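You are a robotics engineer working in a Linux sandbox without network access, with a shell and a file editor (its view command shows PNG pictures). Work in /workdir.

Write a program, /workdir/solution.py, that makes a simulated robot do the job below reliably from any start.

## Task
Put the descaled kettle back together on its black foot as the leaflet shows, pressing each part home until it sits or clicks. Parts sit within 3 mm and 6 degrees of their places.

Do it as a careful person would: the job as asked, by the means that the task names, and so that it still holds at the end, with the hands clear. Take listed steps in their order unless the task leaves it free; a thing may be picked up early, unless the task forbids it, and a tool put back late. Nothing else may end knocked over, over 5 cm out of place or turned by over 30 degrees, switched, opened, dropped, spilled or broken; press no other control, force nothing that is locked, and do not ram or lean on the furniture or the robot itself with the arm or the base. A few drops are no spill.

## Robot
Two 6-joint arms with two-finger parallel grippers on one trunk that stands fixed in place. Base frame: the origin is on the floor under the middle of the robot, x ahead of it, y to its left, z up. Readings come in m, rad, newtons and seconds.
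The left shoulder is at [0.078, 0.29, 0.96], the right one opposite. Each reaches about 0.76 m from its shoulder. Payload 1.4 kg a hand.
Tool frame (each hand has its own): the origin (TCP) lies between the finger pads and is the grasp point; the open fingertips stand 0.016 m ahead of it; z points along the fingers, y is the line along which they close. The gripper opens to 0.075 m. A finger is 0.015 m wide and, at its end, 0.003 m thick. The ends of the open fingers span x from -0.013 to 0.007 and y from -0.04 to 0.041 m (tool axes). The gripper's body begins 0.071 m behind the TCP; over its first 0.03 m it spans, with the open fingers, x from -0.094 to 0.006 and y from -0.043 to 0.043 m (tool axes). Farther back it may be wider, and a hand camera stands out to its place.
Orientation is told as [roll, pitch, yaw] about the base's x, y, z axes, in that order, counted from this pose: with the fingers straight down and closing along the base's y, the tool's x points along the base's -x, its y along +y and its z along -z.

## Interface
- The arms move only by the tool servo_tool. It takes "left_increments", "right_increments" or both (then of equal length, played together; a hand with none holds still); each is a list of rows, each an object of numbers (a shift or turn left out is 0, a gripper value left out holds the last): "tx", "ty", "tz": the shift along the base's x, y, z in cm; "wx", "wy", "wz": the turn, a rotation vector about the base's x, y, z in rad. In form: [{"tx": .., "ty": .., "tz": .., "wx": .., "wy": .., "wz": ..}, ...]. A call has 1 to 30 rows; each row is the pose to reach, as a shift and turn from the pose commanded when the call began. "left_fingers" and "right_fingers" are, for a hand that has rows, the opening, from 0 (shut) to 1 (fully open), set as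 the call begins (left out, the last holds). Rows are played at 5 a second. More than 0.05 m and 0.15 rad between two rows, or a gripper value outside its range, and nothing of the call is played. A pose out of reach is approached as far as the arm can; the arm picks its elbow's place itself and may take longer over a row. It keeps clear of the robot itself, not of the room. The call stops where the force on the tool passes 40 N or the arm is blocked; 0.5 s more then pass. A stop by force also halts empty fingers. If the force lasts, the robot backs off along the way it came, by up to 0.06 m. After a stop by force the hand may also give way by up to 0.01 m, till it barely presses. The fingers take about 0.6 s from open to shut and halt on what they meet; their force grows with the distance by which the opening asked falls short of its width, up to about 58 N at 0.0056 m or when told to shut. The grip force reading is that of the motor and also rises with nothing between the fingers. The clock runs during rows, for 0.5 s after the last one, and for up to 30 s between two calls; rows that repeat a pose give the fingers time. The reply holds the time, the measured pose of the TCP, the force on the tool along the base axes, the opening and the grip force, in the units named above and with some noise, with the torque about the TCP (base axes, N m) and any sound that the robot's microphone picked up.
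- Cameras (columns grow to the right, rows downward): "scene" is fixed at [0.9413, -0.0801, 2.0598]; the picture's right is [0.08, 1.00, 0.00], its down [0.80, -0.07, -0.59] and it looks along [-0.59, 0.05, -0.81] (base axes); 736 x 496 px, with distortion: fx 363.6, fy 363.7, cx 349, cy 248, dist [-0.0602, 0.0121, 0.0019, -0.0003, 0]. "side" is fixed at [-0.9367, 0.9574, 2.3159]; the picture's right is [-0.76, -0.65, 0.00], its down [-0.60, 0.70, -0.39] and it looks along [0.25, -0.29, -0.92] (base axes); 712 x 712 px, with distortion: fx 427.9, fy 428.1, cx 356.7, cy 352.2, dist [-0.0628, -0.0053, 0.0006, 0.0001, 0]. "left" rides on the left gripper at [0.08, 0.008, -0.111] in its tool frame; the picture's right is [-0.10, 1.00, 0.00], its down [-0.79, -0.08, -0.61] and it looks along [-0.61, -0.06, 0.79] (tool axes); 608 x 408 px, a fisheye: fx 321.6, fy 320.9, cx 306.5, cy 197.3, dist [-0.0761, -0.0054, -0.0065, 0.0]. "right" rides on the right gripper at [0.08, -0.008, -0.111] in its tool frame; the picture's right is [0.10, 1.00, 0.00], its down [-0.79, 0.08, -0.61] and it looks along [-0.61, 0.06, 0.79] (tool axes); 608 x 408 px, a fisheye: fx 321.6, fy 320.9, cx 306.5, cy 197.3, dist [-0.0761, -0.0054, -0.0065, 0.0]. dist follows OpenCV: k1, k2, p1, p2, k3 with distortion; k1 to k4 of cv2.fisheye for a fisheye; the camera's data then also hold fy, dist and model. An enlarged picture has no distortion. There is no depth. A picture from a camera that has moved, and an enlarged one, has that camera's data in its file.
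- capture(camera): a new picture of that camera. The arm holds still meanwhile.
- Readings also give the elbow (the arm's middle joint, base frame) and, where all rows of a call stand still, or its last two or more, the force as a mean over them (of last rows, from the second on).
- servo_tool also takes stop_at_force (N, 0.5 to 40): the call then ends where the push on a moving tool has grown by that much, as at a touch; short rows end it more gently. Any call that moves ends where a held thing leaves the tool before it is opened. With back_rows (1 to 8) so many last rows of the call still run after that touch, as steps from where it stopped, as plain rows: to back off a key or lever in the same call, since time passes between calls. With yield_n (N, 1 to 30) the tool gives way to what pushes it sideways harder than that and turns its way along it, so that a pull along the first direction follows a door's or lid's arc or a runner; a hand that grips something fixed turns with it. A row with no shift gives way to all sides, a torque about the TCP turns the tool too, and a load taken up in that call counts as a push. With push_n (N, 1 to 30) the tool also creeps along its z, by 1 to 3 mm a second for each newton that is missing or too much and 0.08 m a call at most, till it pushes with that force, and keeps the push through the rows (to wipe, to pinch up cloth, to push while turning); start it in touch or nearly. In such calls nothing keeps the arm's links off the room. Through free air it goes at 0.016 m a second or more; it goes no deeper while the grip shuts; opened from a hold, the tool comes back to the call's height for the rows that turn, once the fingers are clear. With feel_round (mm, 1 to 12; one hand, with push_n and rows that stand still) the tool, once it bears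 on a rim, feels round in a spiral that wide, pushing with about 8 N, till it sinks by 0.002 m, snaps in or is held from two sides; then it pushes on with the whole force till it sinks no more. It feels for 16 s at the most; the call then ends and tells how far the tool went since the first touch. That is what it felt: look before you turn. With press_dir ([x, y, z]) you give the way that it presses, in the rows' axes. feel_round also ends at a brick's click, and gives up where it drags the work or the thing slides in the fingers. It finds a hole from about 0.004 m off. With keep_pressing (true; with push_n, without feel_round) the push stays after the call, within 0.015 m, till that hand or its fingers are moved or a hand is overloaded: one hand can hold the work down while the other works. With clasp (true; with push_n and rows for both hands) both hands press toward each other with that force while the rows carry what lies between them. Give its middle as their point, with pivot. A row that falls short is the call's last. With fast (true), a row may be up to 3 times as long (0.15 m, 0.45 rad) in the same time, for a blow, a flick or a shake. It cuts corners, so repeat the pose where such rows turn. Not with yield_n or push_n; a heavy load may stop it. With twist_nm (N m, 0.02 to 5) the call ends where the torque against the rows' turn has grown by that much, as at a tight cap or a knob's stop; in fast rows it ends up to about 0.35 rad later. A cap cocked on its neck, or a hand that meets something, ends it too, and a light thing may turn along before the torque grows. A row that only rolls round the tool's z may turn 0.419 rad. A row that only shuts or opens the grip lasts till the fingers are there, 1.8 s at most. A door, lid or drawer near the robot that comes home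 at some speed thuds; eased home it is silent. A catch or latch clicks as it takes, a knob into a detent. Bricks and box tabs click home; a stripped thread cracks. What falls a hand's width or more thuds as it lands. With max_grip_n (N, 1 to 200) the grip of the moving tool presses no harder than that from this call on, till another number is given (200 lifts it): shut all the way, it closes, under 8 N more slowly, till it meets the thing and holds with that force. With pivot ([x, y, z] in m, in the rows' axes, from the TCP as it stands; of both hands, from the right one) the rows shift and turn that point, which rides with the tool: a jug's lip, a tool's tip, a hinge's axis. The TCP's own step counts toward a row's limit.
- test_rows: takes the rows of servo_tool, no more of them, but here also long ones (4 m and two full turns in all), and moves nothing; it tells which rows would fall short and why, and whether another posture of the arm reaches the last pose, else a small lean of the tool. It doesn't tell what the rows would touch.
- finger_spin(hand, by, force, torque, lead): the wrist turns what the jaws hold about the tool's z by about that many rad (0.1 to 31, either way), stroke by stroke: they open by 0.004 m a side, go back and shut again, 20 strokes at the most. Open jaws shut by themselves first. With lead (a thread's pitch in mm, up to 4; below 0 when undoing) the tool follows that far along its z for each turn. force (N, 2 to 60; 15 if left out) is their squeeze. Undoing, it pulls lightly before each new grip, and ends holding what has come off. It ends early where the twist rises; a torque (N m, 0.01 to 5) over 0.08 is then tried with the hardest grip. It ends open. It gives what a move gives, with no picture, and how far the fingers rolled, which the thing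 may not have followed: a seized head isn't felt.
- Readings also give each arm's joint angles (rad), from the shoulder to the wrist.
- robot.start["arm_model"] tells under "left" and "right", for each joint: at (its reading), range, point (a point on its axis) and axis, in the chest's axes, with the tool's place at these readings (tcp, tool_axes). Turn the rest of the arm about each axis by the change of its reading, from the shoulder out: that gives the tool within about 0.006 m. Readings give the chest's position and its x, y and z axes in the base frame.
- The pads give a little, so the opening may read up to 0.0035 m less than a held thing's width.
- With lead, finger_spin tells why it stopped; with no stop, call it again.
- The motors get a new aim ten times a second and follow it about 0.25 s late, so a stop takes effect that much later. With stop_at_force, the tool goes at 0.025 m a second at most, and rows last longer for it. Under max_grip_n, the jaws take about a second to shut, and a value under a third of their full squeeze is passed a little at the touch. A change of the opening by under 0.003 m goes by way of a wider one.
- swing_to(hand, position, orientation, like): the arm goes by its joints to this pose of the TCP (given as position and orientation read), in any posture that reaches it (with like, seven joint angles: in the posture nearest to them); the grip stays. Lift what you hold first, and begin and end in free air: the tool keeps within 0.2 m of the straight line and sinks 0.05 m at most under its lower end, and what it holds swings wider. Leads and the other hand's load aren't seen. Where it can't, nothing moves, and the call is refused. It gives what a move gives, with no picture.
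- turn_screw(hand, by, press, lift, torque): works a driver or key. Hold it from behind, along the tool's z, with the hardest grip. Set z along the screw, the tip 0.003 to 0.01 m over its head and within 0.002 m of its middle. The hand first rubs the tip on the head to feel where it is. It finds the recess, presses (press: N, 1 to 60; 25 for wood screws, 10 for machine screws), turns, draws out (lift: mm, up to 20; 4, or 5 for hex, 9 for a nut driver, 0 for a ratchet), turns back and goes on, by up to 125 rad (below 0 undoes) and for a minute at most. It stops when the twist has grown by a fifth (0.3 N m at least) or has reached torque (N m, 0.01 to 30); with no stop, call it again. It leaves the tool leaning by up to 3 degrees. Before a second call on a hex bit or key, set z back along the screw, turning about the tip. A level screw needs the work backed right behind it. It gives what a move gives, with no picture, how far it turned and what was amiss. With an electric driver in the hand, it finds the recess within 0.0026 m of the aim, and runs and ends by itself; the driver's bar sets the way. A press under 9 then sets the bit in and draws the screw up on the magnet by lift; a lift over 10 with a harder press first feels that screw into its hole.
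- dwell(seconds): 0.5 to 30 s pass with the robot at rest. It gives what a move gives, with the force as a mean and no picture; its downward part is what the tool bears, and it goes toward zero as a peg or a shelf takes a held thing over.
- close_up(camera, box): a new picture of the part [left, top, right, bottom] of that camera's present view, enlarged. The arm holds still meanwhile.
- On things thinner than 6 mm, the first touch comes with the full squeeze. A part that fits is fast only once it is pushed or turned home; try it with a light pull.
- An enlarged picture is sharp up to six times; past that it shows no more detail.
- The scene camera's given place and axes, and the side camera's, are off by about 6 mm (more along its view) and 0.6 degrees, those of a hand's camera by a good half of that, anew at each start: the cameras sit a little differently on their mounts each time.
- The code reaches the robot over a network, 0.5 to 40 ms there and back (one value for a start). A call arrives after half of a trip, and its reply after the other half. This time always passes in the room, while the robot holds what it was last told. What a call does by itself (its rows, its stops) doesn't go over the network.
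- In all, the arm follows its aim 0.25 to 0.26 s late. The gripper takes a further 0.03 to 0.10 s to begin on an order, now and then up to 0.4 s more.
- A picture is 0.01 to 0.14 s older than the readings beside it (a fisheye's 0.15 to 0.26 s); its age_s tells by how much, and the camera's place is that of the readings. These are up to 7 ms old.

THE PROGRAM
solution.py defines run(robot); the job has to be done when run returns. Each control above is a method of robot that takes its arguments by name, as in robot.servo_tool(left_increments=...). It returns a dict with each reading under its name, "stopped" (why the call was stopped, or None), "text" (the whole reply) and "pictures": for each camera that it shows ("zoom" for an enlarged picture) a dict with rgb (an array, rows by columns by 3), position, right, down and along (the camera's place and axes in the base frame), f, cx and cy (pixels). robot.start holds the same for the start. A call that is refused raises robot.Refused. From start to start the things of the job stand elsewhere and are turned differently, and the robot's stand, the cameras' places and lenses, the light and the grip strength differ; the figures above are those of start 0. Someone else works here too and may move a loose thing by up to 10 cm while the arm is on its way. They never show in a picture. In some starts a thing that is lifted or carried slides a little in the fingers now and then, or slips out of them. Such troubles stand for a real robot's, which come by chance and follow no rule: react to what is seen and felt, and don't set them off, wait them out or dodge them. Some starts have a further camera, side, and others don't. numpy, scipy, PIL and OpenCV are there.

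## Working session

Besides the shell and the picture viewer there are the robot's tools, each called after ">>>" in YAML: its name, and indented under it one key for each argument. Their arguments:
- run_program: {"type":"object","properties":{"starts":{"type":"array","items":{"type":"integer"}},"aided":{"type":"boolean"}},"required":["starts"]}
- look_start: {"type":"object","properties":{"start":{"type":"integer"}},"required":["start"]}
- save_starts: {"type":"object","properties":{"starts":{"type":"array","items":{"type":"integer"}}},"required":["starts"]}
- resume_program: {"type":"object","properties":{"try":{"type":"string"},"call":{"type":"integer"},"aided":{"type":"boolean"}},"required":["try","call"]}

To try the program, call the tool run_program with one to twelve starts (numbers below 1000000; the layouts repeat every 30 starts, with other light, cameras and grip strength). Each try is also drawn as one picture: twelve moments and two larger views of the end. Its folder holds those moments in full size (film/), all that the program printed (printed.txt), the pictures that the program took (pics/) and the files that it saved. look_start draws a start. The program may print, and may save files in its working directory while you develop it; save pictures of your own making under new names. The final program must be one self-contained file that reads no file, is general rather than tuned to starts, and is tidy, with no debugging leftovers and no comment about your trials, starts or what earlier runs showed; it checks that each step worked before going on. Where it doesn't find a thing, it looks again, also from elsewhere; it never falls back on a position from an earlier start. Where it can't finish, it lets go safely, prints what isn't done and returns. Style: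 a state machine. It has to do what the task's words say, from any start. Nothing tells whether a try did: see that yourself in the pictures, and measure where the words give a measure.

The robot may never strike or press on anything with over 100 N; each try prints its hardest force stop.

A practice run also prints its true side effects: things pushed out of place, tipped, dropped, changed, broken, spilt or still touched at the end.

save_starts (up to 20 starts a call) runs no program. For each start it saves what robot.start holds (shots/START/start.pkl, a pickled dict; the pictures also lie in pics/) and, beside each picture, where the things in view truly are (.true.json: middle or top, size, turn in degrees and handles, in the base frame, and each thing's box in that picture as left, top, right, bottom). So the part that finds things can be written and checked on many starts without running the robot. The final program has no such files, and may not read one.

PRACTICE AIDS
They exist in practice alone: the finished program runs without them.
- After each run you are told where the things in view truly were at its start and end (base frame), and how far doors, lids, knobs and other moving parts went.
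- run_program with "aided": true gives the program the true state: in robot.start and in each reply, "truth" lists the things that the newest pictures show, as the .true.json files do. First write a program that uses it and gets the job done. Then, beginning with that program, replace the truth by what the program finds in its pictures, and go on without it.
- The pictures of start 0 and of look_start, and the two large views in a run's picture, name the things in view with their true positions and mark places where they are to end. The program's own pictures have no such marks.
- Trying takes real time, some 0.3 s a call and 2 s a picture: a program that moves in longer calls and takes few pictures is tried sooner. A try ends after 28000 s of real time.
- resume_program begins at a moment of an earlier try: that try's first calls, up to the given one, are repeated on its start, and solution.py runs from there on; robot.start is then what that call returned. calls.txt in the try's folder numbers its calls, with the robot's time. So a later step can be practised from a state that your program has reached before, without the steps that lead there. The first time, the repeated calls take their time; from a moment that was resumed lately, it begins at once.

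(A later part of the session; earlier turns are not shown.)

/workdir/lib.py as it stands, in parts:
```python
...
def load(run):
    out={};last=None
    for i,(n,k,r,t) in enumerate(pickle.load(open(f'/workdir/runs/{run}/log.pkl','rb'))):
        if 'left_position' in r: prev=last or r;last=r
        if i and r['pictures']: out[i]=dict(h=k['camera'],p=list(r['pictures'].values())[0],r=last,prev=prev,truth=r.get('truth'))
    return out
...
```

```bash
cd /workdir && python3 -c "
import pickle,glob
f=sorted(glob.glob('runs/023_start7/look_*.pkl'))[-1]
import solution
d=pickle.load(open(f,'rb'))
for k,t in d['truth'].items(): print(k,t)
" | cut -c1-260; cat src/g_arm.py
```

```text
kettle foot {'name': 'kettle foot', 'centre': [0.397, 0.0, 0.765], 'size': [0.158, 0.115, 0.05], 'yaw': 67.0, 'tilt': 0, 'foot_top_z': [0.74, 0.79]}
control block {'name': 'control block', 'centre': [0.388, -0.02, 0.759], 'size': [0.03, 0.078, 0.014], 'yaw': -114.0, 'tilt': 0, 'foot_top_z': [0.752, 0.766]}
heating plate {'name': 'heating plate', 'centre': [0.389, -0.019, 0.79], 'size': [0.103, 0.103, 0.026], 'yaw': -45.0, 'tilt': 0, 'foot_top_z': [0.777, 0.803]}
seal ring {'name': 'seal ring', 'centre': [0.389, -0.019, 0.789], 'size': [0.103, 0.103, 0.018], 'yaw': 121.0, 'tilt': 0, 'foot_top_z': [0.78, 0.798]}
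limescale filter {'name': 'limescale filter', 'centre': [0.375, -0.052, 0.864], 'size': [0.02, 0.034, 0.05], 'yaw': 66.0, 'tilt': 0, 'foot_top_z': [0.839, 0.889]}
steam pipe {'name': 'steam pipe', 'centre': [0.404, 0.015, 0.856], 'size': [0.011, 0.011, 0.07], 'yaw': -10.0, 'tilt': 0, 'foot_top_z': [0.821, 0.891]}
water gauge {'name': 'water gauge', 'centre': [0.453, -0.048, 0.843], 'size': [0.013, 0.013, 0.096], 'yaw': -129.0, 'tilt': 0, 'foot_top_z': [0.795, 0.891]}
thermostat {'name': 'thermostat', 'centre': [0.401, -0.025, 0.767], 'size': [0.019, 0.019, 0.018], 'yaw': 122.0, 'tilt': 0, 'foot_top_z': [0.758, 0.776]}
steel jug {'name': 'steel jug', 'centre': [0.408, -0.003, 0.84], 'size': [0.163, 0.138, 0.125], 'yaw': 66.0, 'tilt': 0, 'foot_top_z': [0.777, 0.902]}
kettle handle {'name': 'kettle handle', 'centre': [0.422, 0.056, 0.841], 'size': [0.046, 0.028, 0.119], 'yaw': 67.0, 'tilt': 0, 'foot_top_z': [0.781, 0.9]}
switch block {'name': 'switch block', 'centre': [0.423, 0.058, 0.902], 'size': [0.042, 0.024, 0.021], 'yaw': 68.0, 'tilt': 0, 'foot_top_z': [0.891, 0.912]}
pilot lens {'name': 'pilot lens', 'centre': [0.418, 0.046, 0.913], 'size': [0.012, 0.012, 0.019], 'yaw': 155.0, 'tilt': 0, 'foot_top_z': [0.904, 0.923]}
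rocker cap {'name': 'rocker cap', 'centre': [0.427, 0.066, 0.913], 'size': [0.022, 0.019, 0.017], 'yaw': 68.0, 'tilt': 0, 'foot_top_z': [0.904, 0.921]}
dished lid {'name': 'dished lid', 'centre': [0.389, -0.02, 0.909], 'size': [0.119, 0.119, 0.03], 'yaw': -129.0, 'tilt': 0, 'foot_top_z': [0.894, 0.924]}
lid knob {'name': 'lid knob', 'centre': [0.389, -0.02, 0.921], 'size': [0.032, 0.032, 0.021], 'yaw': -136.0, 'tilt': 0, 'foot_top_z': [0.91, 0.931]}
teakettle parts board {'name': 'teakettle parts board', 'centre': [0.542, 0.239, 0.744], 'size': [0.27, 0.32, 0.008], 'yaw': -97.0, 'tilt': 0, 'foot_top_z': [0.74, 0.748]}


# -------------------------------------------------------------------- arms

def finger_balls():
    """Spheres (x, y, z, radius) that fill one finger; the ones farther back are padded."""
    balls, z = [], 14.5
    while z > -66:
        back, inner, outer = (np.interp(-z, -FINGER[:, 0], FINGER[:, k]) for k in (1, 2, 3))
        radius = (outer - inner) / 2
        back = min(back, -7) if z > -48 else -90
        for x in np.linspace(back + radius, FINGER_FRONT - radius, round((FINGER_FRONT - back) / radius / 1.8)):
            balls.append((x, outer - radius, z, radius + max(0, -z - 10) * 0.06))
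        z -= 1.5 * radius
    return np.array(balls) * MM


FINGER_BALLS = finger_balls()
PALM_BALLS = np.array([(x, y, -77, 19) for x in (-77, -55, -33, -11) for y in (-32, -11, 11, 32)]
                      + [(-44, 0, z, 38) for z in (-105, -135, -165, -200)]
                      + [(80, 0, -114, 25), (55, 0, -105, 14), (35, 0, -100, 14), (10, 0, -95, 16)]) * MM


def hand_balls(width):
    finger = FINGER_BALLS + (0, width / 2, 0, 0)
    return np.vstack([finger, finger * (1, -1, 1, 1), PALM_BALLS])


def eased(length, pace):
    """Shares of a way for each row, at no more than a pace: a soft start and a softer end."""
    count = math.ceil(1.75 * length / pace) + 3
    left = 1 - np.arange(1, count + 1) / count
    return 1 - left ** 3 * (4 - 3 * left)


class Lag:
    """How far each joint stays behind its aim: a steady part, and friction against its last move."""

    FRICTION = np.array([4, 14, 6, 3, 5, 6]) * 1e-3

    def __init__(self):
        self.values = np.column_stack([np.zeros(6), self.FRICTION])
        self.covariance = np.zeros((6, 2, 2))
        self.forget(4)

    def forget(self, amount):
        self.covariance += amount * np.array([np.diag([0.003, 0.07 * friction]) ** 2 for friction in self.FRICTION])

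    def expect(self, way):
        return self.values[:, 0] + way * self.values[:, 1]

    def learn(self, way, lag, noise):
        for joint in np.flatnonzero(way):
            row, P = np.array([1, way[joint]]), self.covariance[joint]
            surprise = lag[joint] - row @ self.values[joint]
            P[0, 0] += max(0, abs(surprise) - 3.5 * noise[joint]) ** 2
            gain = P @ row / (row @ P @ row + noise[joint] ** 2)
            self.values[joint] += gain * surprise
            P -= np.outer(gain, row @ P)


class Arm:
    """One arm: where it truly is, and how to move it despite friction and play.

    Joint angles are the true ones unless they are called read.
    """

    # How far off the arm's base (shift, turn) and its joints' zeros may be.
    DOUBTS = np.r_[np.array([8, 5, 5]) * MM, np.array([0.2, 0.9, 0.1, 0.4, 0.5, 0.6, 2.2, 1.6, 2.2]) * DEG]
    FLEX = np.array([0, 0.045, 0.07, 0.16, 0, 0]) * DEG
    PLAY = 0.16 * DEG
    SLOP = doubt(2, 0.35)
    STIFFNESS = np.array([65, 65, 65, 22, 9, 9.0])
    # Sets of joints with which a small correction can be made, and how unsteady each joint is (m).
    TEAMS = np.array(list(itertools.product((False, True), repeat=6)))[1:]
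    UNSTEADY = np.array([0.4, 0.7, 0.6, 0.35, 0.3, 0.15]) * MM

    def __init__(self, robot, name):
        self.robot, self.name, self.heard = robot, name, Counter()
        self.side = 1 if name == "left" else -1
        start = robot.start
        self.chain = Chain(start["arm_model"][name], np.array(start["chest position"]))
        self.errors = np.zeros(len(self.DOUBTS))
        self.aim = self._read_pose(start)
        self.lens, self.white = Lens(start["pictures"][name]), np.full(3, 140)
        self.flange = Frame(np.eye(4))
        self.tool = Frame(np.eye(4), self.flange, self.SLOP)
        self.camera = Frame(inv(self.aim) @ given_pose(start["pictures"][name]), self.tool, doubt(3.5, 0.25))
        self.fingers = [Frame(np.eye(4), self.tool, shape=finger_shape(side)) for side in (1, -1)]
        self.hand = self.fingers + [Frame(np.eye(4), self.tool, shape=palm_shape())]
        self.read_joints = self.chain.solve(self.aim)[0]
        self.trail, self.lag = np.zeros(6), Lag()
        self.held, self.adrift = None, False
        self.note(start)

    def _call(self, control, **arguments):
        reply = getattr(self.robot, control)(**arguments)
        for sounds in re.findall("heard: (.*)", reply["text"]):
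            self.heard.update(re.findall("[a-z]+", sounds))
        return reply

    def _read_pose(self, reply):
        turn = Rotation.from_euler("xyz", reply[self.name + "_orientation"]).as_matrix()
        return pose(turn @ FINGERS_DOWN, reply[self.name + "_position"])

    def base(self, errors):
        return shifted(turned(np.eye(4), errors[3:6], self.chain.points[0]), errors[:3])

    def give(self, q, trail):
        """How far flex and play take each joint beyond its reading."""
        torques = self.chain.sag_torques(q)
        load = np.tanh(torques / 0.1)
        return self.FLEX * torques + self.PLAY * (load + (1 - np.abs(load)) * trail)

    def pose_with(self, joints, errors):
        """The tool's pose for joint angles that lack only the errors of their zeros."""
        return self.base(errors) @ self.chain.forward(joints + errors[6:])[0]

    def pose_at(self, q):
        return self.pose_with(q - self.errors[6:], self.errors)

    def solve(self, T):
        q, margin = self.chain.solve(inv(self.base(self.errors)) @ T, self.errors[6:])
        return q + self.errors[6:], margin

    def within_limits(self, q):
        return np.clip(q, *(self.chain.limits + self.errors[6:, None] + (0.03, -0.03)).T)

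    def displaced(self, q, shift):
        """Joint angles with the tool shifted, and turned no more than its reach demands."""
        T = shifted(self.pose_at(q), shift)
        across = np.cross(unit((T[:3, 3] - self.chain.points[0]) * (1, 1, 0)), EZ)
        pitches = np.array([0, 5, -5, 10, -10, 15, 20, -20, 25, 30, 40, 50, 60, 75]) * DEG
        choices, margins = self.solve(np.array([turned(T, across * pitch) for pitch in pitches]))
        return self.within_limits(choices[np.minimum(margins, 0.06).argmax()]) if norm(shift) else q

    def distance(self, start, end):
        """How long a move by the joints is at its fastest stretch, with turns counted as lengths."""
        poses = self.pose_at(np.linspace(start, end, 9))
        turns = rotvec(poses[1:, :3, :3] @ np.swapaxes(poses[:-1, :3, :3], 1, 2))
        return 8 * np.linalg.norm([np.diff(poses[:, :3, 3], axis=0), 0.33 * turns], axis=2).max()

    def note(self, reply):
        """Take in the readings of a reply; the tool's pose is read more finely than the joints are."""
        joints = self.chain.solve(self._read_pose(reply))[0]
        step = joints - self.read_joints
        self.trail = np.clip(self.trail - step / self.PLAY, -1, 1)
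        self.reply, self.read_joints = reply, joints
        self.q = joints + self.errors[6:] + self.give(joints, self.trail)
        self.flange.local = self.pose_at(self.q)
        kept = math.exp(-norm(step) / 2)
        self.tool.local = blend(np.eye(4), self.tool.local, kept)
        self.tool.covariance = 0.92 * kept ** 2 * (self.tool.covariance - self.SLOP) + self.SLOP
        self.width = reply[self.name + "_gripper_width"]
        self.force = np.array(reply[self.name + "_contact_force"])
        for finger, side in zip(self.fingers, (1, -1)):
            finger.local = upright(y=side * self.width / 2)

    def balls(self, q, extra):
        """Centres and radii of spheres about the arm's links and of extra ones that ride with the tool."""
        T, points, _ = self.chain.forward(q)
        base = self.base(self.errors)
        shares = np.array([(0, 2, 1, 0, 0, 0), (0, 1, 2, 0, 0, 0), (0, 0, 3, 0, 0, 0), (0, 0, 2.25, 0.75, 0, 0),
                           (0, 0, 1.5, 1.5, 0, 0), (0, 0, 0.75, 2.25, 0, 0), (0, 0, 0, 3, 0, 0), (0, 0, 0, 0, 0, 3)]) / 3
        centres = np.concatenate([carry_each(base @ T, extra[:, :3]), carry(base, shares @ points)], -2)
        return centres, np.r_[extra[:, 3], 0.06, 0.06, 0.06, 0.07, 0.065, 0.06, 0.05, 0.075]

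    def _play(self, aims, width=None, **options):
        """Send commanded poses as rows."""
        if width is not None:
            options[self.name + "_fingers"] = float(np.clip(width / WIDEST, 0, 1))
        for first in range(0, len(aims), 30):
            steps = [gap(self.aim, aim) for aim in aims[first:first + 30]]
            rows = [dict(zip(("tx", "ty", "tz", "wx", "wy", "wz"), np.r_[shift * 100, turn].round(5).tolist())) for shift, turn in steps]
            reply = self._call("servo_tool", **{self.name + "_increments": rows}, **options)
            self.note(reply)
            self.aim = aims[first + len(rows) - 1]
            if reply["stopped"] or "out of reach" in reply["text"]:
                self.aim, self.adrift = self._read_pose(reply), True
            if reply["stopped"]:
                raise Setback(f"the {self.name} arm was stopped: {reply['stopped']}")
            if "meet the other arm" in reply["text"]:
                raise Crowded(f"the {self.name} arm is hindered by the other")

    def lead(self, q, force, point):
        """How far beyond their places the joints must aim to bring a force to bear at a point of the tool."""
        T, points, axes = self.chain.forward(q)
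        return np.cross(axes, carry(T, point) - points) @ force / self.STIFFNESS

    def follow(self, path, width=None, leads=None):
        """Go through joint angles, aiming ahead by their lag. Further leads mean that the hand is in touch."""
        aims, way, trail, first = [], np.zeros(6), self.trail, self.read_joints
        for before, q, lead in zip([self.q, *path], path, np.broadcast_to(0.0 if leads is None else leads, np.shape(path))):
            way = np.clip(way + (q - before) / 8e-4, -1, 1)
            trail = np.where(np.abs(way) > 0.6, -np.sign(way), trail)
            read = q - self.errors[6:] - self.give(q - self.errors[6:], trail) + self.lag.expect(way)
            if self.held:
                lead = lead + self.lead(q, EZ * self.held.kind.weight, carry(self.held.local, self.held.kind.centre))
            aims.append(self.chain.forward(read + lead)[0])
        shift, turn = gap(self.aim, aims[0])
        count = math.ceil(max(norm(shift) / 0.045, norm(turn) / 0.14))
        self._play([blend(self.aim, aims[0], k / count) for k in range(1, count)] + aims + aims[-1:], width)
        moved = self.read_joints - first
        self.lag.forget(0.02 + min(norm(moved), 1))
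        if leads is None and not self.adrift:
            noise = np.hypot(0.002, 0.9 * MM * np.linalg.norm(np.linalg.pinv(self.chain.jacobian(self.q, np.zeros(3)))[:, :3], axis=1))
            self.lag.learn(np.where(np.abs(way) > 0.9, way, np.sign(moved) * (np.abs(moved) > 2 * noise)), read - self.read_joints, noise)
        else:
            self.tool.covariance = self.SLOP

    def line_to(self, T, pace):
        """Joint angles that take the tool along a straight line."""
        start, end = self.flange.T, T @ inv(self.tool.local)
        shift, turn = gap(start, end)
        path, margins = self.solve(np.array([blend(start, end, share) for share in eased(max(norm(shift), 0.2 * norm(turn)), pace)]))
        if margins[-1] < -0.15:
            raise Setback(f"the {self.name} arm cannot reach that far")
        return self.within_limits(path)

    def glide(self, T, pace=0.01, width=None):
        self.follow(self.line_to(T, pace), width)

    def bear(self, T, force, point, pace=3 * MM):
        """Go to a pose in touch with something, pushing with a force at a point of the tool as the way ends."""
        path = self.line_to(T, pace)
        self.follow(path, leads=np.outer(np.linspace(0, 1, len(path)), self.lead(path[-1], force, point)))

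    def touch_down(self, T):
        """Sink toward a pose in short steps, until the hand stays behind."""
        height = self.tool.T[2, 3] - T[2, 3]
        for rest in np.linspace(height, 0, 2 + int(height / 0.006))[1:]:
            self.follow(self.line_to(shifted(T, EZ * rest), 0.01)[-1:], leads=0.0)
            if self.tool.T[2, 3] - T[2, 3] > rest + 4 * MM:
                break

    def withdraw(self, shift):
        """Move out of touch."""
        self.follow(self.line_to(shifted(self.tool.T, shift), 6 * MM), leads=0.0)

    def settle(self, T, slack, point=(0, 0, 0)):
        """Correct, with as few joints as will do, until a point of the tool is within a slack of where a
        pose would have it: sideways and in height (mm), and in tilt and heading (degrees)."""
        slack = np.take(slack, [0, 0, 1, 2, 2, 3]) * np.repeat([MM, DEG], 3)
        for attempt in range(8):
            miss = np.r_[carry(T, point) - carry(self.tool.T, point), gap(self.tool.T, T)[1]] / slack
            if max(norm(miss[:2]), *np.abs(miss[2:])) < 1 + 0.06 * attempt:
                break
            if norm((miss * slack)[:3]) > 5 * MM or norm((miss * slack)[3:]) > 3 * DEG:
                self.glide(T, 6 * MM)
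                continue
            J = self.chain.jacobian(self.q, point) / slack[:, None]
            steps = [np.linalg.lstsq(np.vstack([J * team, 60 * np.eye(6)]), np.r_[miss, np.zeros(6)])[0] for team in self.TEAMS]
            costs = [norm(miss - J @ step) ** 2 + norm(self.UNSTEADY[team] / 1.5 / slack[0]) ** 2 for step, team in zip(steps, self.TEAMS)]
            self.follow(self.q + np.outer(eased(MM, 1), steps[np.argmin(costs)]))

    def sweep(self, corners, width=None):
        """Move by the joints through some postures, easing in and out of each."""
        pace = 0.036 if self.held else 0.044
        self.follow(np.vstack([start + np.outer(eased(self.distance(start, end), pace), end - start)
                               for start, end in zip([self.q, *corners], corners)]), width)
        if self.adrift:
            self.anchor()

    def anchor(self):
        """Make sure of the commanded pose, from which rows count, after a row has fallen short."""
        reading = {key: self.reply[f"{self.name}_{key}"] for key in ("position", "orientation")}
        aim = self._read_pose(self.reply)
        try:
            self.note(self._call("swing_to", hand=self.name, like=self.reply[self.name + "_joint angles"], **reading))
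        except self.robot.Refused:
            return
        self.aim, self.adrift = aim, False

    def set_fingers(self, width, **options):
        self._play([self.aim] * 2, width, **options)

    def picture(self, points=None):
        """A new picture from the hand: the whole view, or enlarged about some points."""
        if points is None:
            return Picture(self._call("capture", camera=self.name)["pictures"][self.name], self.camera, self.white)
        pixels = np.clip(self.lens.pixels(carry(inv(self.camera.T), points)), 0, self.lens.size - 1)
        half = np.clip(np.ptp(pixels, axis=0).max() / 2, 50, self.lens.size[1] / 2 - 2)
        middle = np.clip((pixels.min(0) + pixels.max(0)) / 2, half, self.lens.size - 1 - half)
        box = [int(value) for value in (*(middle - half), *(middle + half))]
        return Picture(self._call("close_up", camera=self.name, box=box)["pictures"]["zoom"], self.camera, self.white)

    def posture(self, x, y, z, yaw=0, pitch=0, lean=0):
        """Joint angles for a tool pose told for the left arm, mirrored for the right (angles in degrees)."""
        place = np.array([x, self.side * y, z])
        out = unit((place - self.chain.points[0]) * (1, 1, 0))
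        turn = rot(np.cross(out, EZ) * pitch * DEG) @ rot(out * self.side * lean * DEG) @ rot(EZ * self.side * yaw * DEG)
        return self.within_limits(self.solve(pose(turn @ FINGERS_DOWN, place))[0])

    @property
    def parked(self):
        return self.posture(0.2, 0.36, 1.08, 23, 40)
```

>>> run_program:
  starts: [0,1,2,3,4,5,6,7,8,9]
  aided: true

```text
start 0: the program ran to its end; ended at 583 s after 380 calls; force stops 0; side effects: jugkettle handle is still touched; picture: runs/024_start0/film.png
truly, at the start (base frame, m): kettle foot middle [0.555, -0.026, 0.765], turned 176.0 degrees; control block middle [0.483, -0.515, 0.747], turned -151.0 degrees; heating plate middle [0.398, -0.021, 0.753], turned -92.0 degrees; seal ring middle [0.426, 0.431, 0.756], turned -108.0 degrees; limescale filter middle [0.4, -0.543, 0.744], turned 139.0 degrees; steam pipe middle [0.538, -0.215, 0.783], turned -90.0 degrees; water gauge middle [0.518, -0.275, 0.796], turned -90.0 degrees; thermostat middle [0.342, -0.428, 0.749], turned 129.0 degrees; thermostat middle [0.532, -0.415, 0.757], turned 121.0 degrees; steel jug middle [0.467, 0.225, 0.81], turned 32.0 degrees; kettle handle middle [0.357, -0.234, 0.761], turned -138.0 degrees; switch block middle [0.472, -0.249, 0.758], turned -153.0 degrees; pilot lens middle [0.586, -0.173, 0.749], turned 149.0 degrees; rocker cap middle [0.568, -0.458, 0.748], turned -52.0 degrees; dished lid middle [0.613, -0.326, 0.763], turned -177.0 degrees; lid knob middle [0.524, -0.129, 0.75], turned -39.0 degrees
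truly, at the end (base frame, m): kettle foot middle [0.4, 0.004, 0.765], turned 68.0 degrees; control block middle [0.483, -0.515, 0.747], turned -151.0 degrees; heating plate middle [0.591, 0.347, 0.761], turned -49.0 degrees; seal ring middle [0.426, 0.431, 0.756], turned -108.0 degrees; limescale filter middle [0.4, -0.543, 0.744], turned 139.0 degrees; steam pipe middle [0.538, -0.215, 0.783], turned -90.0 degrees; water gauge middle [0.518, -0.275, 0.796], turned -90.0 degrees; thermostat middle [0.342, -0.428, 0.749], turned 129.0 degrees; thermostat middle [0.532, -0.415, 0.757], turned 121.0 degrees; steel jug middle [0.411, 0.002, 0.84], turned 68.0 degrees; kettle handle middle [0.424, 0.061, 0.84], turned 67.0 degrees; switch block middle [0.472, -0.249, 0.758], turned -153.0 degrees; pilot lens middle [0.586, -0.173, 0.749], turned 149.0 degrees; rocker cap middle [0.568, -0.458, 0.748], turned -52.0 degrees; dished lid middle [0.613, -0.326, 0.763], turned -177.0 degrees; lid knob middle [0.524, -0.129, 0.75], turned -39.0 degrees
!! 121 the left arm was stopped: stopped in row 16 (left hand): the held thing left the tool; the commanded pose is now the measured one < put_in brin
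TIME

start 1: the program ran to its end; ended at 444 s after 223 calls; force stops 0; side effects: jugkettle lid is still touched; picture: runs/024_start1/film.png
truly, at the start (base frame, m): kettle foot middle [0.625, -0.005, 0.765], turned -14.0 degrees; control block middle [0.432, -0.536, 0.747], turned -137.0 degrees; heating plate middle [0.406, 0.11, 0.758], turned 2.0 degrees; seal ring middle [0.379, 0.323, 0.757], turned -168.0 degrees; limescale filter middle [0.396, -0.252, 0.752], turned 148.0 degrees; steam pipe middle [0.538, -0.215, 0.783], turned -90.0 degrees; water gauge middle [0.518, -0.275, 0.796], turned -90.0 degrees; thermostat middle [0.337, -0.323, 0.749], turned 97.0 degrees; thermostat middle [0.534, -0.127, 0.749], turned 149.0 degrees; steel jug middle [0.583, 0.401, 0.81], turned -5.0 degrees; kettle handle middle [0.623, -0.296, 0.761], turned 112.0 degrees; switch block middle [0.333, -0.424, 0.75], turned -136.0 degrees; pilot lens middle [0.355, -0.195, 0.757], turned -31.0 degrees; rocker cap middle [0.435, -0.266, 0.756], turned 38.0 degrees; dished lid middle [0.581, -0.427, 0.763], turned 103.0 degrees; lid knob middle [0.386, -0.15, 0.75], turned 86.0 degrees
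truly, at the end (base frame, m): kettle foot middle [0.401, 0.001, 0.765], turned 67.0 degrees; control block middle [0.432, -0.536, 0.747], turned -137.0 degrees; heating plate middle [0.518, 0.21, 0.761], turned 11.0 degrees; seal ring middle [0.379, 0.323, 0.757], turned -168.0 degrees; limescale filter middle [0.396, -0.252, 0.752], turned 148.0 degrees; steam pipe middle [0.538, -0.215, 0.783], turned -90.0 degrees; water gauge middle [0.518, -0.275, 0.796], turned -90.0 degrees; thermostat middle [0.337, -0.323, 0.749], turned 97.0 degrees; thermostat middle [0.534, -0.127, 0.749], turned 149.0 degrees; steel jug middle [0.412, -0.002, 0.84], turned 66.0 degrees; kettle handle middle [0.623, -0.296, 0.761], turned 112.0 degrees; switch block middle [0.333, -0.424, 0.75], turned -136.0 degrees; pilot lens middle [0.355, -0.195, 0.757], turned -31.0 degrees; rocker cap middle [0.435, -0.266, 0.756], turned 38.0 degrees; dished lid middle [0.393, -0.019, 0.909], turned 155.0 degrees; lid knob middle [0.386, -0.15, 0.75], turned 86.0 degrees
!! 95 the foot has slid in the fingers < set_down set_down _see_held _check_hold
!! 130 the jug has slid in the fingers < put_in bring _see _check_hold
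!! 172 the fingers missed the lid < take take
TIME

start 2: the program ran to its end; ended at 871 s after 490 calls; force stops 0; side effects: jugkettle switch is still touched; picture: runs/024_start2/film.png
truly, at the start (base frame, m): kettle foot middle [0.451, 0.025, 0.765], turned -30.0 degrees; control block middle [0.52, -0.451, 0.747], turned 2.0 degrees; heating plate middle [0.295, 0.196, 0.761], turned -110.0 degrees; seal ring middle [0.316, 0.481, 0.754], turned 106.0 degrees; limescale filter middle [0.321, 0.033, 0.744], turned 111.0 degrees; steam pipe middle [0.438, -0.165, 0.783], turned -90.0 degrees; water gauge middle [0.418, -0.225, 0.796], turned -90.0 degrees; thermostat middle [0.464, -0.112, 0.749], turned 165.0 degrees; thermostat middle [0.236, -0.212, 0.749], turned -168.0 degrees; steel jug middle [0.546, 0.414, 0.811], turned -131.0 degrees; kettle handle middle [0.277, -0.065, 0.753], turned 164.0 degrees; switch block middle [0.384, -0.102, 0.75], turned -96.0 degrees; pilot lens middle [0.22, -0.311, 0.749], turned 92.0 degrees; rocker cap middle [0.512, -0.121, 0.748], turned 5.0 degrees; dished lid middle [0.361, -0.411, 0.762], turned -7.0 degrees; lid knob middle [0.57, -0.154, 0.758], turned -111.0 degrees
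truly, at the end (base frame, m): kettle foot middle [0.407, 0.015, 0.765], turned 68.0 degrees; control block middle [0.52, -0.451, 0.747], turned 2.0 degrees; heating plate middle [0.295, 0.196, 0.761], turned -110.0 degrees; seal ring middle [0.316, 0.481, 0.754], turned 106.0 degrees; limescale filter middle [0.509, -0.307, 0.752], turned -100.0 degrees; steam pipe middle [0.438, -0.165, 0.783], turned -90.0 degrees; water gauge middle [0.418, -0.225, 0.796], turned -90.0 degrees; thermostat middle [0.464, -0.112, 0.749], turned 165.0 degrees; thermostat middle [0.236, -0.212, 0.749], turned -168.0 degrees; steel jug middle [0.418, 0.013, 0.84], turned 68.0 degrees; kettle handle middle [0.43, 0.072, 0.841], turned 69.0 degrees; switch block middle [0.43, 0.074, 0.902], turned 70.0 degrees; pilot lens middle [0.22, -0.311, 0.749], turned 92.0 degrees; rocker cap middle [0.512, -0.121, 0.748], turned 5.0 degrees; dished lid middle [0.361, -0.411, 0.762], turned -7.0 degrees; lid knob middle [0.57, -0.154, 0.758], turned -111.0 degrees
!! 152 the jug has slid in the fingers < put_in put_in put_in _enter _line_up _see _check_hold
!! 231 the handle has slid in the fingers < put_in bring _see _check_hold
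!! 237 the handle has slid in the fingers < set_down set_down _see_held _check_hold
TIME

start 3: the program ran to its end; ended at 635 s after 387 calls; force stops 0; side effects: jugkettle handle is still touched; picture: runs/024_start3/film.png
truly, at the start (base frame, m): kettle foot middle [0.487, -0.122, 0.765], turned -30.0 degrees; control block middle [0.364, -0.48, 0.755], turned 176.0 degrees; heating plate middle [0.368, 0.115, 0.761], turned 109.0 degrees; seal ring middle [0.415, 0.376, 0.756], turned 121.0 degrees; limescale filter middle [0.644, -0.081, 0.744], turned -161.0 degrees; steam pipe middle [0.488, -0.265, 0.783], turned -90.0 degrees; water gauge middle [0.468, -0.325, 0.796], turned -90.0 degrees; thermostat middle [0.554, -0.324, 0.757], turned 114.0 degrees; thermostat middle [0.288, -0.422, 0.749], turned -144.0 degrees; steel jug middle [0.628, 0.33, 0.81], turned 27.0 degrees; kettle handle middle [0.313, -0.134, 0.753], turned 91.0 degrees; switch block middle [0.449, 0.002, 0.75], turned 2.0 degrees; pilot lens middle [0.631, -0.268, 0.749], turned 141.0 degrees; rocker cap middle [0.429, -0.506, 0.748], turned -88.0 degrees; dished lid middle [0.568, -0.454, 0.763], turned 95.0 degrees; lid knob middle [0.321, -0.22, 0.755], turned -4.0 degrees
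truly, at the end (base frame, m): kettle foot middle [0.415, -0.006, 0.766], turned 67.0 degrees; control block middle [0.364, -0.48, 0.755], turned 176.0 degrees; heating plate middle [0.368, 0.115, 0.761], turned 109.0 degrees; seal ring middle [0.415, 0.376, 0.756], turned 121.0 degrees; limescale filter middle [0.644, -0.081, 0.744], turned -161.0 degrees; steam pipe middle [0.488, -0.265, 0.783], turned -90.0 degrees; water gauge middle [0.468, -0.325, 0.796], turned -90.0 degrees; thermostat middle [0.554, -0.324, 0.757], turned 114.0 degrees; thermostat middle [0.288, -0.422, 0.749], turned -144.0 degrees; steel jug middle [0.427, -0.006, 0.84], turned 66.0 degrees; kettle handle middle [0.44, 0.053, 0.84], turned 65.0 degrees; switch block middle [0.469, 0.238, 0.758], turned -80.0 degrees; pilot lens middle [0.631, -0.268, 0.749], turned 141.0 degrees; rocker cap middle [0.429, -0.506, 0.748], turned -88.0 degrees; dished lid middle [0.568, -0.454, 0.763], turned 95.0 degrees; lid knob middle [0.321, -0.22, 0.755], turned -4.0 degrees
!! 181 the handle has slid in the fingers < take take _see_held _check_hold
!! 326 the handle does not go in < put_in put_in _enter
TIME

start 4: the program ran to its end; ended at 452 s after 250 calls; force stops 0; side effects: jugkettle lid is still touched; picture: runs/024_start4/film.png
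truly, at the start (base frame, m): kettle foot middle [0.489, -0.081, 0.765], turned 91.0 degrees; control block middle [0.301, -0.467, 0.755], turned 58.0 degrees; heating plate middle [0.391, 0.128, 0.761], turned -37.0 degrees; seal ring middle [0.483, 0.34, 0.757], turned 29.0 degrees; limescale filter middle [0.441, -0.459, 0.752], turned -112.0 degrees; steam pipe middle [0.488, -0.265, 0.783], turned -90.0 degrees; water gauge middle [0.468, -0.325, 0.796], turned -90.0 degrees; thermostat middle [0.326, -0.246, 0.757], turned -127.0 degrees; thermostat middle [0.385, -0.463, 0.757], turned -117.0 degrees; steel jug middle [0.58, 0.138, 0.81], turned 70.0 degrees; kettle handle middle [0.454, -0.381, 0.761], turned 107.0 degrees; switch block middle [0.552, -0.202, 0.75], turned 75.0 degrees; pilot lens middle [0.443, -0.533, 0.749], turned 105.0 degrees; rocker cap middle [0.622, -0.331, 0.756], turned 93.0 degrees; dished lid middle [0.572, -0.504, 0.763], turned 101.0 degrees; lid knob middle [0.356, -0.002, 0.75], turned 127.0 degrees
truly, at the end (base frame, m): kettle foot middle [0.371, -0.007, 0.766], turned 68.0 degrees; control block middle [0.301, -0.467, 0.755], turned 58.0 degrees; heating plate middle [0.408, 0.196, 0.761], turned 127.0 degrees; seal ring middle [0.483, 0.34, 0.757], turned 29.0 degrees; limescale filter middle [0.441, -0.459, 0.752], turned -112.0 degrees; steam pipe middle [0.488, -0.265, 0.783], turned -90.0 degrees; water gauge middle [0.468, -0.325, 0.796], turned -90.0 degrees; thermostat middle [0.326, -0.246, 0.757], turned -127.0 degrees; thermostat middle [0.385, -0.463, 0.757], turned -117.0 degrees; steel jug middle [0.384, -0.007, 0.84], turned 68.0 degrees; kettle handle middle [0.454, -0.381, 0.761], turned 107.0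 degrees; switch block middle [0.552, -0.202, 0.75], turned 75.0 degrees; rocker cap middle [0.622, -0.331, 0.756], turned 93.0 degrees; dished lid middle [0.367, -0.023, 0.911], turned 169.0 degrees; lid knob middle [0.316, 0.431, 0.75], turned 142.0 degrees; teakettle parts board middle [0.505, 0.231, 0.744], turned -101.0 degrees
TIME

start 5: the program ran to its end; ended at 536 s after 320 calls; force stops 0; side effects: jugkettle knob is still touched; picture: runs/024_start5/film.png
truly, at the start (base frame, m): kettle foot middle [0.458, -0.137, 0.765], turned 25.0 degrees; control block middle [0.342, -0.462, 0.752], turned -173.0 degrees; heating plate middle [0.391, 0.087, 0.761], turned -81.0 degrees; seal ring middle [0.411, 0.29, 0.757], turned -142.0 degrees; limescale filter middle [0.611, -0.15, 0.744], turned -68.0 degrees; steam pipe middle [0.538, -0.315, 0.783], turned -90.0 degrees; water gauge middle [0.518, -0.375, 0.796], turned -90.0 degrees; thermostat middle [0.67, -0.295, 0.757], turned -148.0 degrees; thermostat middle [0.368, -0.251, 0.749], turned -46.0 degrees; steel jug middle [0.596, 0.321, 0.81], turned 76.0 degrees; kettle handle middle [0.583, 0.028, 0.758], turned 27.0 degrees; switch block middle [0.528, -0.259, 0.75], turned -160.0 degrees; rocker cap middle [0.408, -0.412, 0.756], turned 9.0 degrees; dished lid middle [0.609, -0.517, 0.763], turned 104.0 degrees; lid knob middle [0.463, -0.542, 0.758], turned -54.0 degrees; teakettle parts board middle [0.513, -0.415, 0.762], turned -90.0 degrees
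truly, at the end (base frame, m): kettle foot middle [0.395, -0.038, 0.766], turned 62.0 degrees; control block middle [0.342, -0.462, 0.752], turned -173.0 degrees; heating plate middle [0.49, 0.154, 0.761], turned 127.0 degrees; seal ring middle [0.411, 0.29, 0.757], turned -142.0 degrees; limescale filter middle [0.611, -0.15, 0.744], turned -68.0 degrees; steam pipe middle [0.538, -0.315, 0.783], turned -90.0 degrees; water gauge middle [0.518, -0.375, 0.796], turned -90.0 degrees; thermostat middle [0.67, -0.295, 0.757], turned -148.0 degrees; thermostat middle [0.368, -0.251, 0.749], turned -46.0 degrees; steel jug middle [0.407, -0.039, 0.84], turned 61.0 degrees; kettle handle middle [0.583, 0.028, 0.758], turned 27.0 degrees; switch block middle [0.528, -0.259, 0.75], turned -160.0 degrees; pilot lens middle [0.68, -0.341, 0.749], turned 146.0 degrees; rocker cap middle [0.408, -0.412, 0.756], turned 9.0 degrees; dished lid middle [0.387, -0.053, 0.91], turned -179.0 degrees; lid knob middle [0.387, -0.052, 0.922], turned 11.0 degrees
TIME

start 6: the program ran to its end; ended at 901 s after 462 calls; force stops 0; side effects: jugkettle handle is still touched; picture: runs/024_start6/film.png
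truly, at the start (base frame, m): kettle foot middle [0.598, -0.028, 0.765], turned 1.0 degrees; control block middle [0.498, -0.343, 0.755], turned 176.0 degrees; heating plate middle [0.402, 0.067, 0.753], turned 12.0 degrees; seal ring middle [0.397, 0.428, 0.755], turned 55.0 degrees; limescale filter middle [0.33, -0.367, 0.748], turned -22.0 degrees; steam pipe middle [0.538, -0.215, 0.783], turned -90.0 degrees; water gauge middle [0.518, -0.275, 0.796], turned -90.0 degrees; thermostat middle [0.422, -0.063, 0.749], turned -145.0 degrees; thermostat middle [0.331, -0.211, 0.749], turned -85.0 degrees; steel jug middle [0.632, 0.277, 0.81], turned 8.0 degrees; kettle handle middle [0.496, -0.194, 0.763], turned -19.0 degrees; switch block middle [0.385, -0.379, 0.758], turned -95.0 degrees; pilot lens middle [0.397, -0.471, 0.749], turned -33.0 degrees; rocker cap middle [0.364, -0.241, 0.756], turned -166.0 degrees; dished lid middle [0.598, -0.37, 0.763], turned -90.0 degrees; lid knob middle [0.496, -0.459, 0.756], turned -106.0 degrees
truly, at the end (base frame, m): kettle foot middle [0.399, 0.003, 0.765], turned 46.0 degrees; control block middle [0.498, -0.343, 0.755], turned 176.0 degrees; heating plate middle [0.425, 0.222, 0.761], turned -118.0 degrees; seal ring middle [0.397, 0.428, 0.755], turned 55.0 degrees; limescale filter middle [0.33, -0.367, 0.748], turned -22.0 degrees; steam pipe middle [0.538, -0.215, 0.783], turned -90.0 degrees; water gauge middle [0.518, -0.275, 0.796], turned -90.0 degrees; thermostat middle [0.393, -0.152, 0.749], turned 51.0 degrees; thermostat middle [0.331, -0.211, 0.749], turned -85.0 degrees; steel jug middle [0.408, -0.003, 0.84], turned 47.0 degrees; kettle handle middle [0.51, 0.343, 0.778], turned -1.0 degrees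; switch block middle [0.385, -0.379, 0.758], turned -95.0 degrees; pilot lens middle [0.397, -0.471, 0.749], turned -33.0 degrees; rocker cap middle [0.364, -0.241, 0.756], turned -166.0 degrees; dished lid middle [0.598, -0.37, 0.763], turned -90.0 degrees; lid knob middle [0.496, -0.459, 0.756], turned -106.0 degrees
!! 247 the handle is not where it was thought to be < take take _see_around
!! 274 the handle has slid in the fingers < set_down set_down _see_held _check_hold
!! 275 the handle is not where it was thought to be < choose
!! 452 the handle does not go in < put_in put_in put_in _enter
!! 458 the handle has slid in the fingers < set_down set_down _see_held _check_hold
TIME

start 7: the program ran to its end; ended at 622 s after 340 calls; force stops 0; side effects: jugkettle knob is still touched; picture: runs/024_start7/film.png
truly, at the start (base frame, m): kettle foot middle [0.55, -0.022, 0.765], turned -8.0 degrees; control block middle [0.422, -0.517, 0.752], turned -76.0 degrees; heating plate middle [0.393, 0.113, 0.76], turned -91.0 degrees; seal ring middle [0.468, 0.245, 0.757], turned 168.0 degrees; limescale filter middle [0.481, -0.183, 0.744], turned 132.0 degrees; steam pipe middle [0.538, -0.265, 0.783], turned -90.0 degrees; water gauge middle [0.518, -0.325, 0.796], turned -90.0 degrees; thermostat middle [0.663, -0.378, 0.757], turned -123.0 degrees; thermostat middle [0.569, -0.299, 0.757], turned 161.0 degrees; steel jug middle [0.687, 0.165, 0.81], turned -28.0 degrees; kettle handle middle [0.546, -0.154, 0.753], turned 98.0 degrees; switch block middle [0.338, -0.404, 0.75], turned -112.0 degrees; pilot lens middle [0.486, -0.308, 0.757], turned 77.0 degrees; rocker cap middle [0.39, -0.439, 0.756], turned 25.0 degrees;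 dished lid middle [0.614, -0.52, 0.761], turned 167.0 degrees; lid knob middle [0.352, -0.154, 0.75], turned 26.0 degrees
truly, at the end (base frame, m): kettle foot middle [0.385, -0.007, 0.766], turned 67.0 degrees; control block middle [0.422, -0.517, 0.752], turned -76.0 degrees; heating plate middle [0.587, 0.297, 0.761], turned -9.0 degrees; seal ring middle [0.468, 0.245, 0.757], turned 168.0 degrees; limescale filter middle [0.481, -0.183, 0.744], turned 132.0 degrees; steam pipe middle [0.538, -0.265, 0.783], turned -90.0 degrees; water gauge middle [0.518, -0.325, 0.796], turned -90.0 degrees; thermostat middle [0.663, -0.378, 0.757], turned -123.0 degrees; thermostat middle [0.569, -0.299, 0.757], turned 161.0 degrees; steel jug middle [0.398, -0.008, 0.84], turned 67.0 degrees; kettle handle middle [0.546, -0.154, 0.753], turned 98.0 degrees; switch block middle [0.338, -0.404, 0.75], turned -112.0 degrees; pilot lens middle [0.486, -0.308, 0.757], turned 77.0 degrees; rocker cap middle [0.39, -0.439, 0.756], turned 25.0 degrees; dished lid middle [0.38, -0.024, 0.912], turned -106.0 degrees; lid knob middle [0.381, -0.024, 0.923], turned -143.0 degrees
!! 120 the left arm was stopped: stopped in row 10 (left hand): the held thing left the tool; the commanded pose is now the measured one < set_down se
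!! 230 the lid is not where it was thought to be < take take _see_around
TIME

start 8: the program ran to its end; ended at 349 s after 221 calls; force stops 0; side effects: jugkettle jug is still touched; picture: runs/024_start8/film.png
truly, at the start (base frame, m): kettle foot middle [0.395, -0.128, 0.765], turned 1.0 degrees; control block middle [0.451, -0.64, 0.747], turned -2.0 degrees; heating plate middle [0.386, 0.046, 0.761], turned 156.0 degrees; seal ring middle [0.518, 0.33, 0.756], turned 90.0 degrees; limescale filter middle [0.423, -0.378, 0.752], turned -120.0 degrees; steam pipe middle [0.538, -0.315, 0.783], turned -90.0 degrees; water gauge middle [0.518, -0.375, 0.796], turned -90.0 degrees; thermostat middle [0.579, -0.326, 0.757], turned 72.0 degrees; thermostat middle [0.553, -0.386, 0.757], turned 68.0 degrees; steel jug middle [0.607, 0.119, 0.81], turned 161.0 degrees; kettle handle middle [0.556, -0.241, 0.753], turned 145.0 degrees; switch block middle [0.369, -0.236, 0.75], turned -173.0 degrees; pilot lens middle [0.521, -0.106, 0.749], turned 18.0 degrees; rocker cap middle [0.378, -0.613, 0.748], turned 127.0 degrees; dished lid middle [0.616, -0.536, 0.763], turned 37.0 degrees; lid knob middle [0.447, -0.23, 0.75], turned 49.0 degrees
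truly, at the end (base frame, m): kettle foot middle [0.398, -0.048, 0.765], turned 59.0 degrees; control block middle [0.451, -0.64, 0.747], turned -2.0 degrees; heating plate middle [0.418, 0.213, 0.761], turned -174.0 degrees; seal ring middle [0.518, 0.33, 0.756], turned 90.0 degrees; limescale filter middle [0.423, -0.378, 0.752], turned -120.0 degrees; steam pipe middle [0.538, -0.315, 0.783], turned -90.0 degrees; water gauge middle [0.518, -0.375, 0.796], turned -90.0 degrees; thermostat middle [0.579, -0.326, 0.757], turned 72.0 degrees; thermostat middle [0.553, -0.386, 0.757], turned 68.0 degrees; steel jug middle [0.409, -0.052, 0.84], turned 59.0 degrees; kettle handle middle [0.556, -0.241, 0.753], turned 145.0 degrees; switch block middle [0.369, -0.236, 0.75], turned -173.0 degrees; pilot lens middle [0.521, -0.106, 0.749], turned 18.0 degrees; dished lid middle [0.616, -0.536, 0.763], turned 37.0 degrees; lid knob middle [0.447, -0.23, 0.75], turned 49.0 degrees; teakettle parts board middle [0.513, 0.185, 0.744], turned -90.0 degrees
TIME

start 9: the program ran to its end; ended at 554 s after 305 calls; force stops 0; side effects: jugkettle handle is still touched; picture: runs/024_start9/film.png
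truly, at the start (base frame, m): kettle foot middle [0.522, -0.033, 0.765], turned -121.0 degrees; control block middle [0.316, -0.444, 0.755], turned -90.0 degrees; heating plate middle [0.364, 0.177, 0.761], turned -175.0 degrees; seal ring middle [0.39, 0.445, 0.755], turned 131.0 degrees; limescale filter middle [0.333, -0.044, 0.744], turned 2.0 degrees; steam pipe middle [0.492, -0.218, 0.783], turned -92.0 degrees; water gauge middle [0.47, -0.277, 0.796], turned -92.0 degrees; thermostat middle [0.359, -0.332, 0.757], turned -61.0 degrees; thermostat middle [0.399, -0.122, 0.749], turned 61.0 degrees; steel jug middle [0.618, 0.366, 0.811], turned -178.0 degrees; kettle handle middle [0.388, 0.022, 0.753], turned -87.0 degrees; switch block middle [0.328, -0.106, 0.75], turned -118.0 degrees; pilot lens middle [0.549, -0.214, 0.757], turned -118.0 degrees; rocker cap middle [0.593, -0.306, 0.756], turned 0.0 degrees; dished lid middle [0.516, -0.477, 0.761], turned 125.0 degrees; lid knob middle [0.623, -0.227, 0.758], turned 53.0 degrees
truly, at the end (base frame, m): kettle foot middle [0.389, 0.0, 0.766], turned 70.0 degrees; control block middle [0.316, -0.444, 0.755], turned -90.0 degrees; heating plate middle [0.364, 0.177, 0.761], turned -175.0 degrees; seal ring middle [0.39, 0.445, 0.755], turned 131.0 degrees; limescale filter middle [0.476, -0.353, 0.752], turned -100.0 degrees; steam pipe middle [0.492, -0.218, 0.783], turned -92.0 degrees; water gauge middle [0.47, -0.277, 0.796], turned -92.0 degrees; steel jug middle [0.401, 0.0, 0.84], turned 70.0 degrees; kettle handle middle [0.411, 0.06, 0.84], turned 69.0 degrees; switch block middle [0.328, -0.106, 0.75], turned -118.0 degrees; dished lid middle [0.516, -0.477, 0.761], turned 125.0 degrees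; lid knob middle [0.623, -0.227, 0.758], turned 53.0 degrees; teakettle parts board middle [0.479, 0.28, 0.744], turned -99.0 degrees; teakettle parts board middle [0.463, -0.317, 0.762], turned -92.0 degrees; teakettle leaflet middle [0.809, -0.26, 0.873], turned -96.0 degrees
TIME
```

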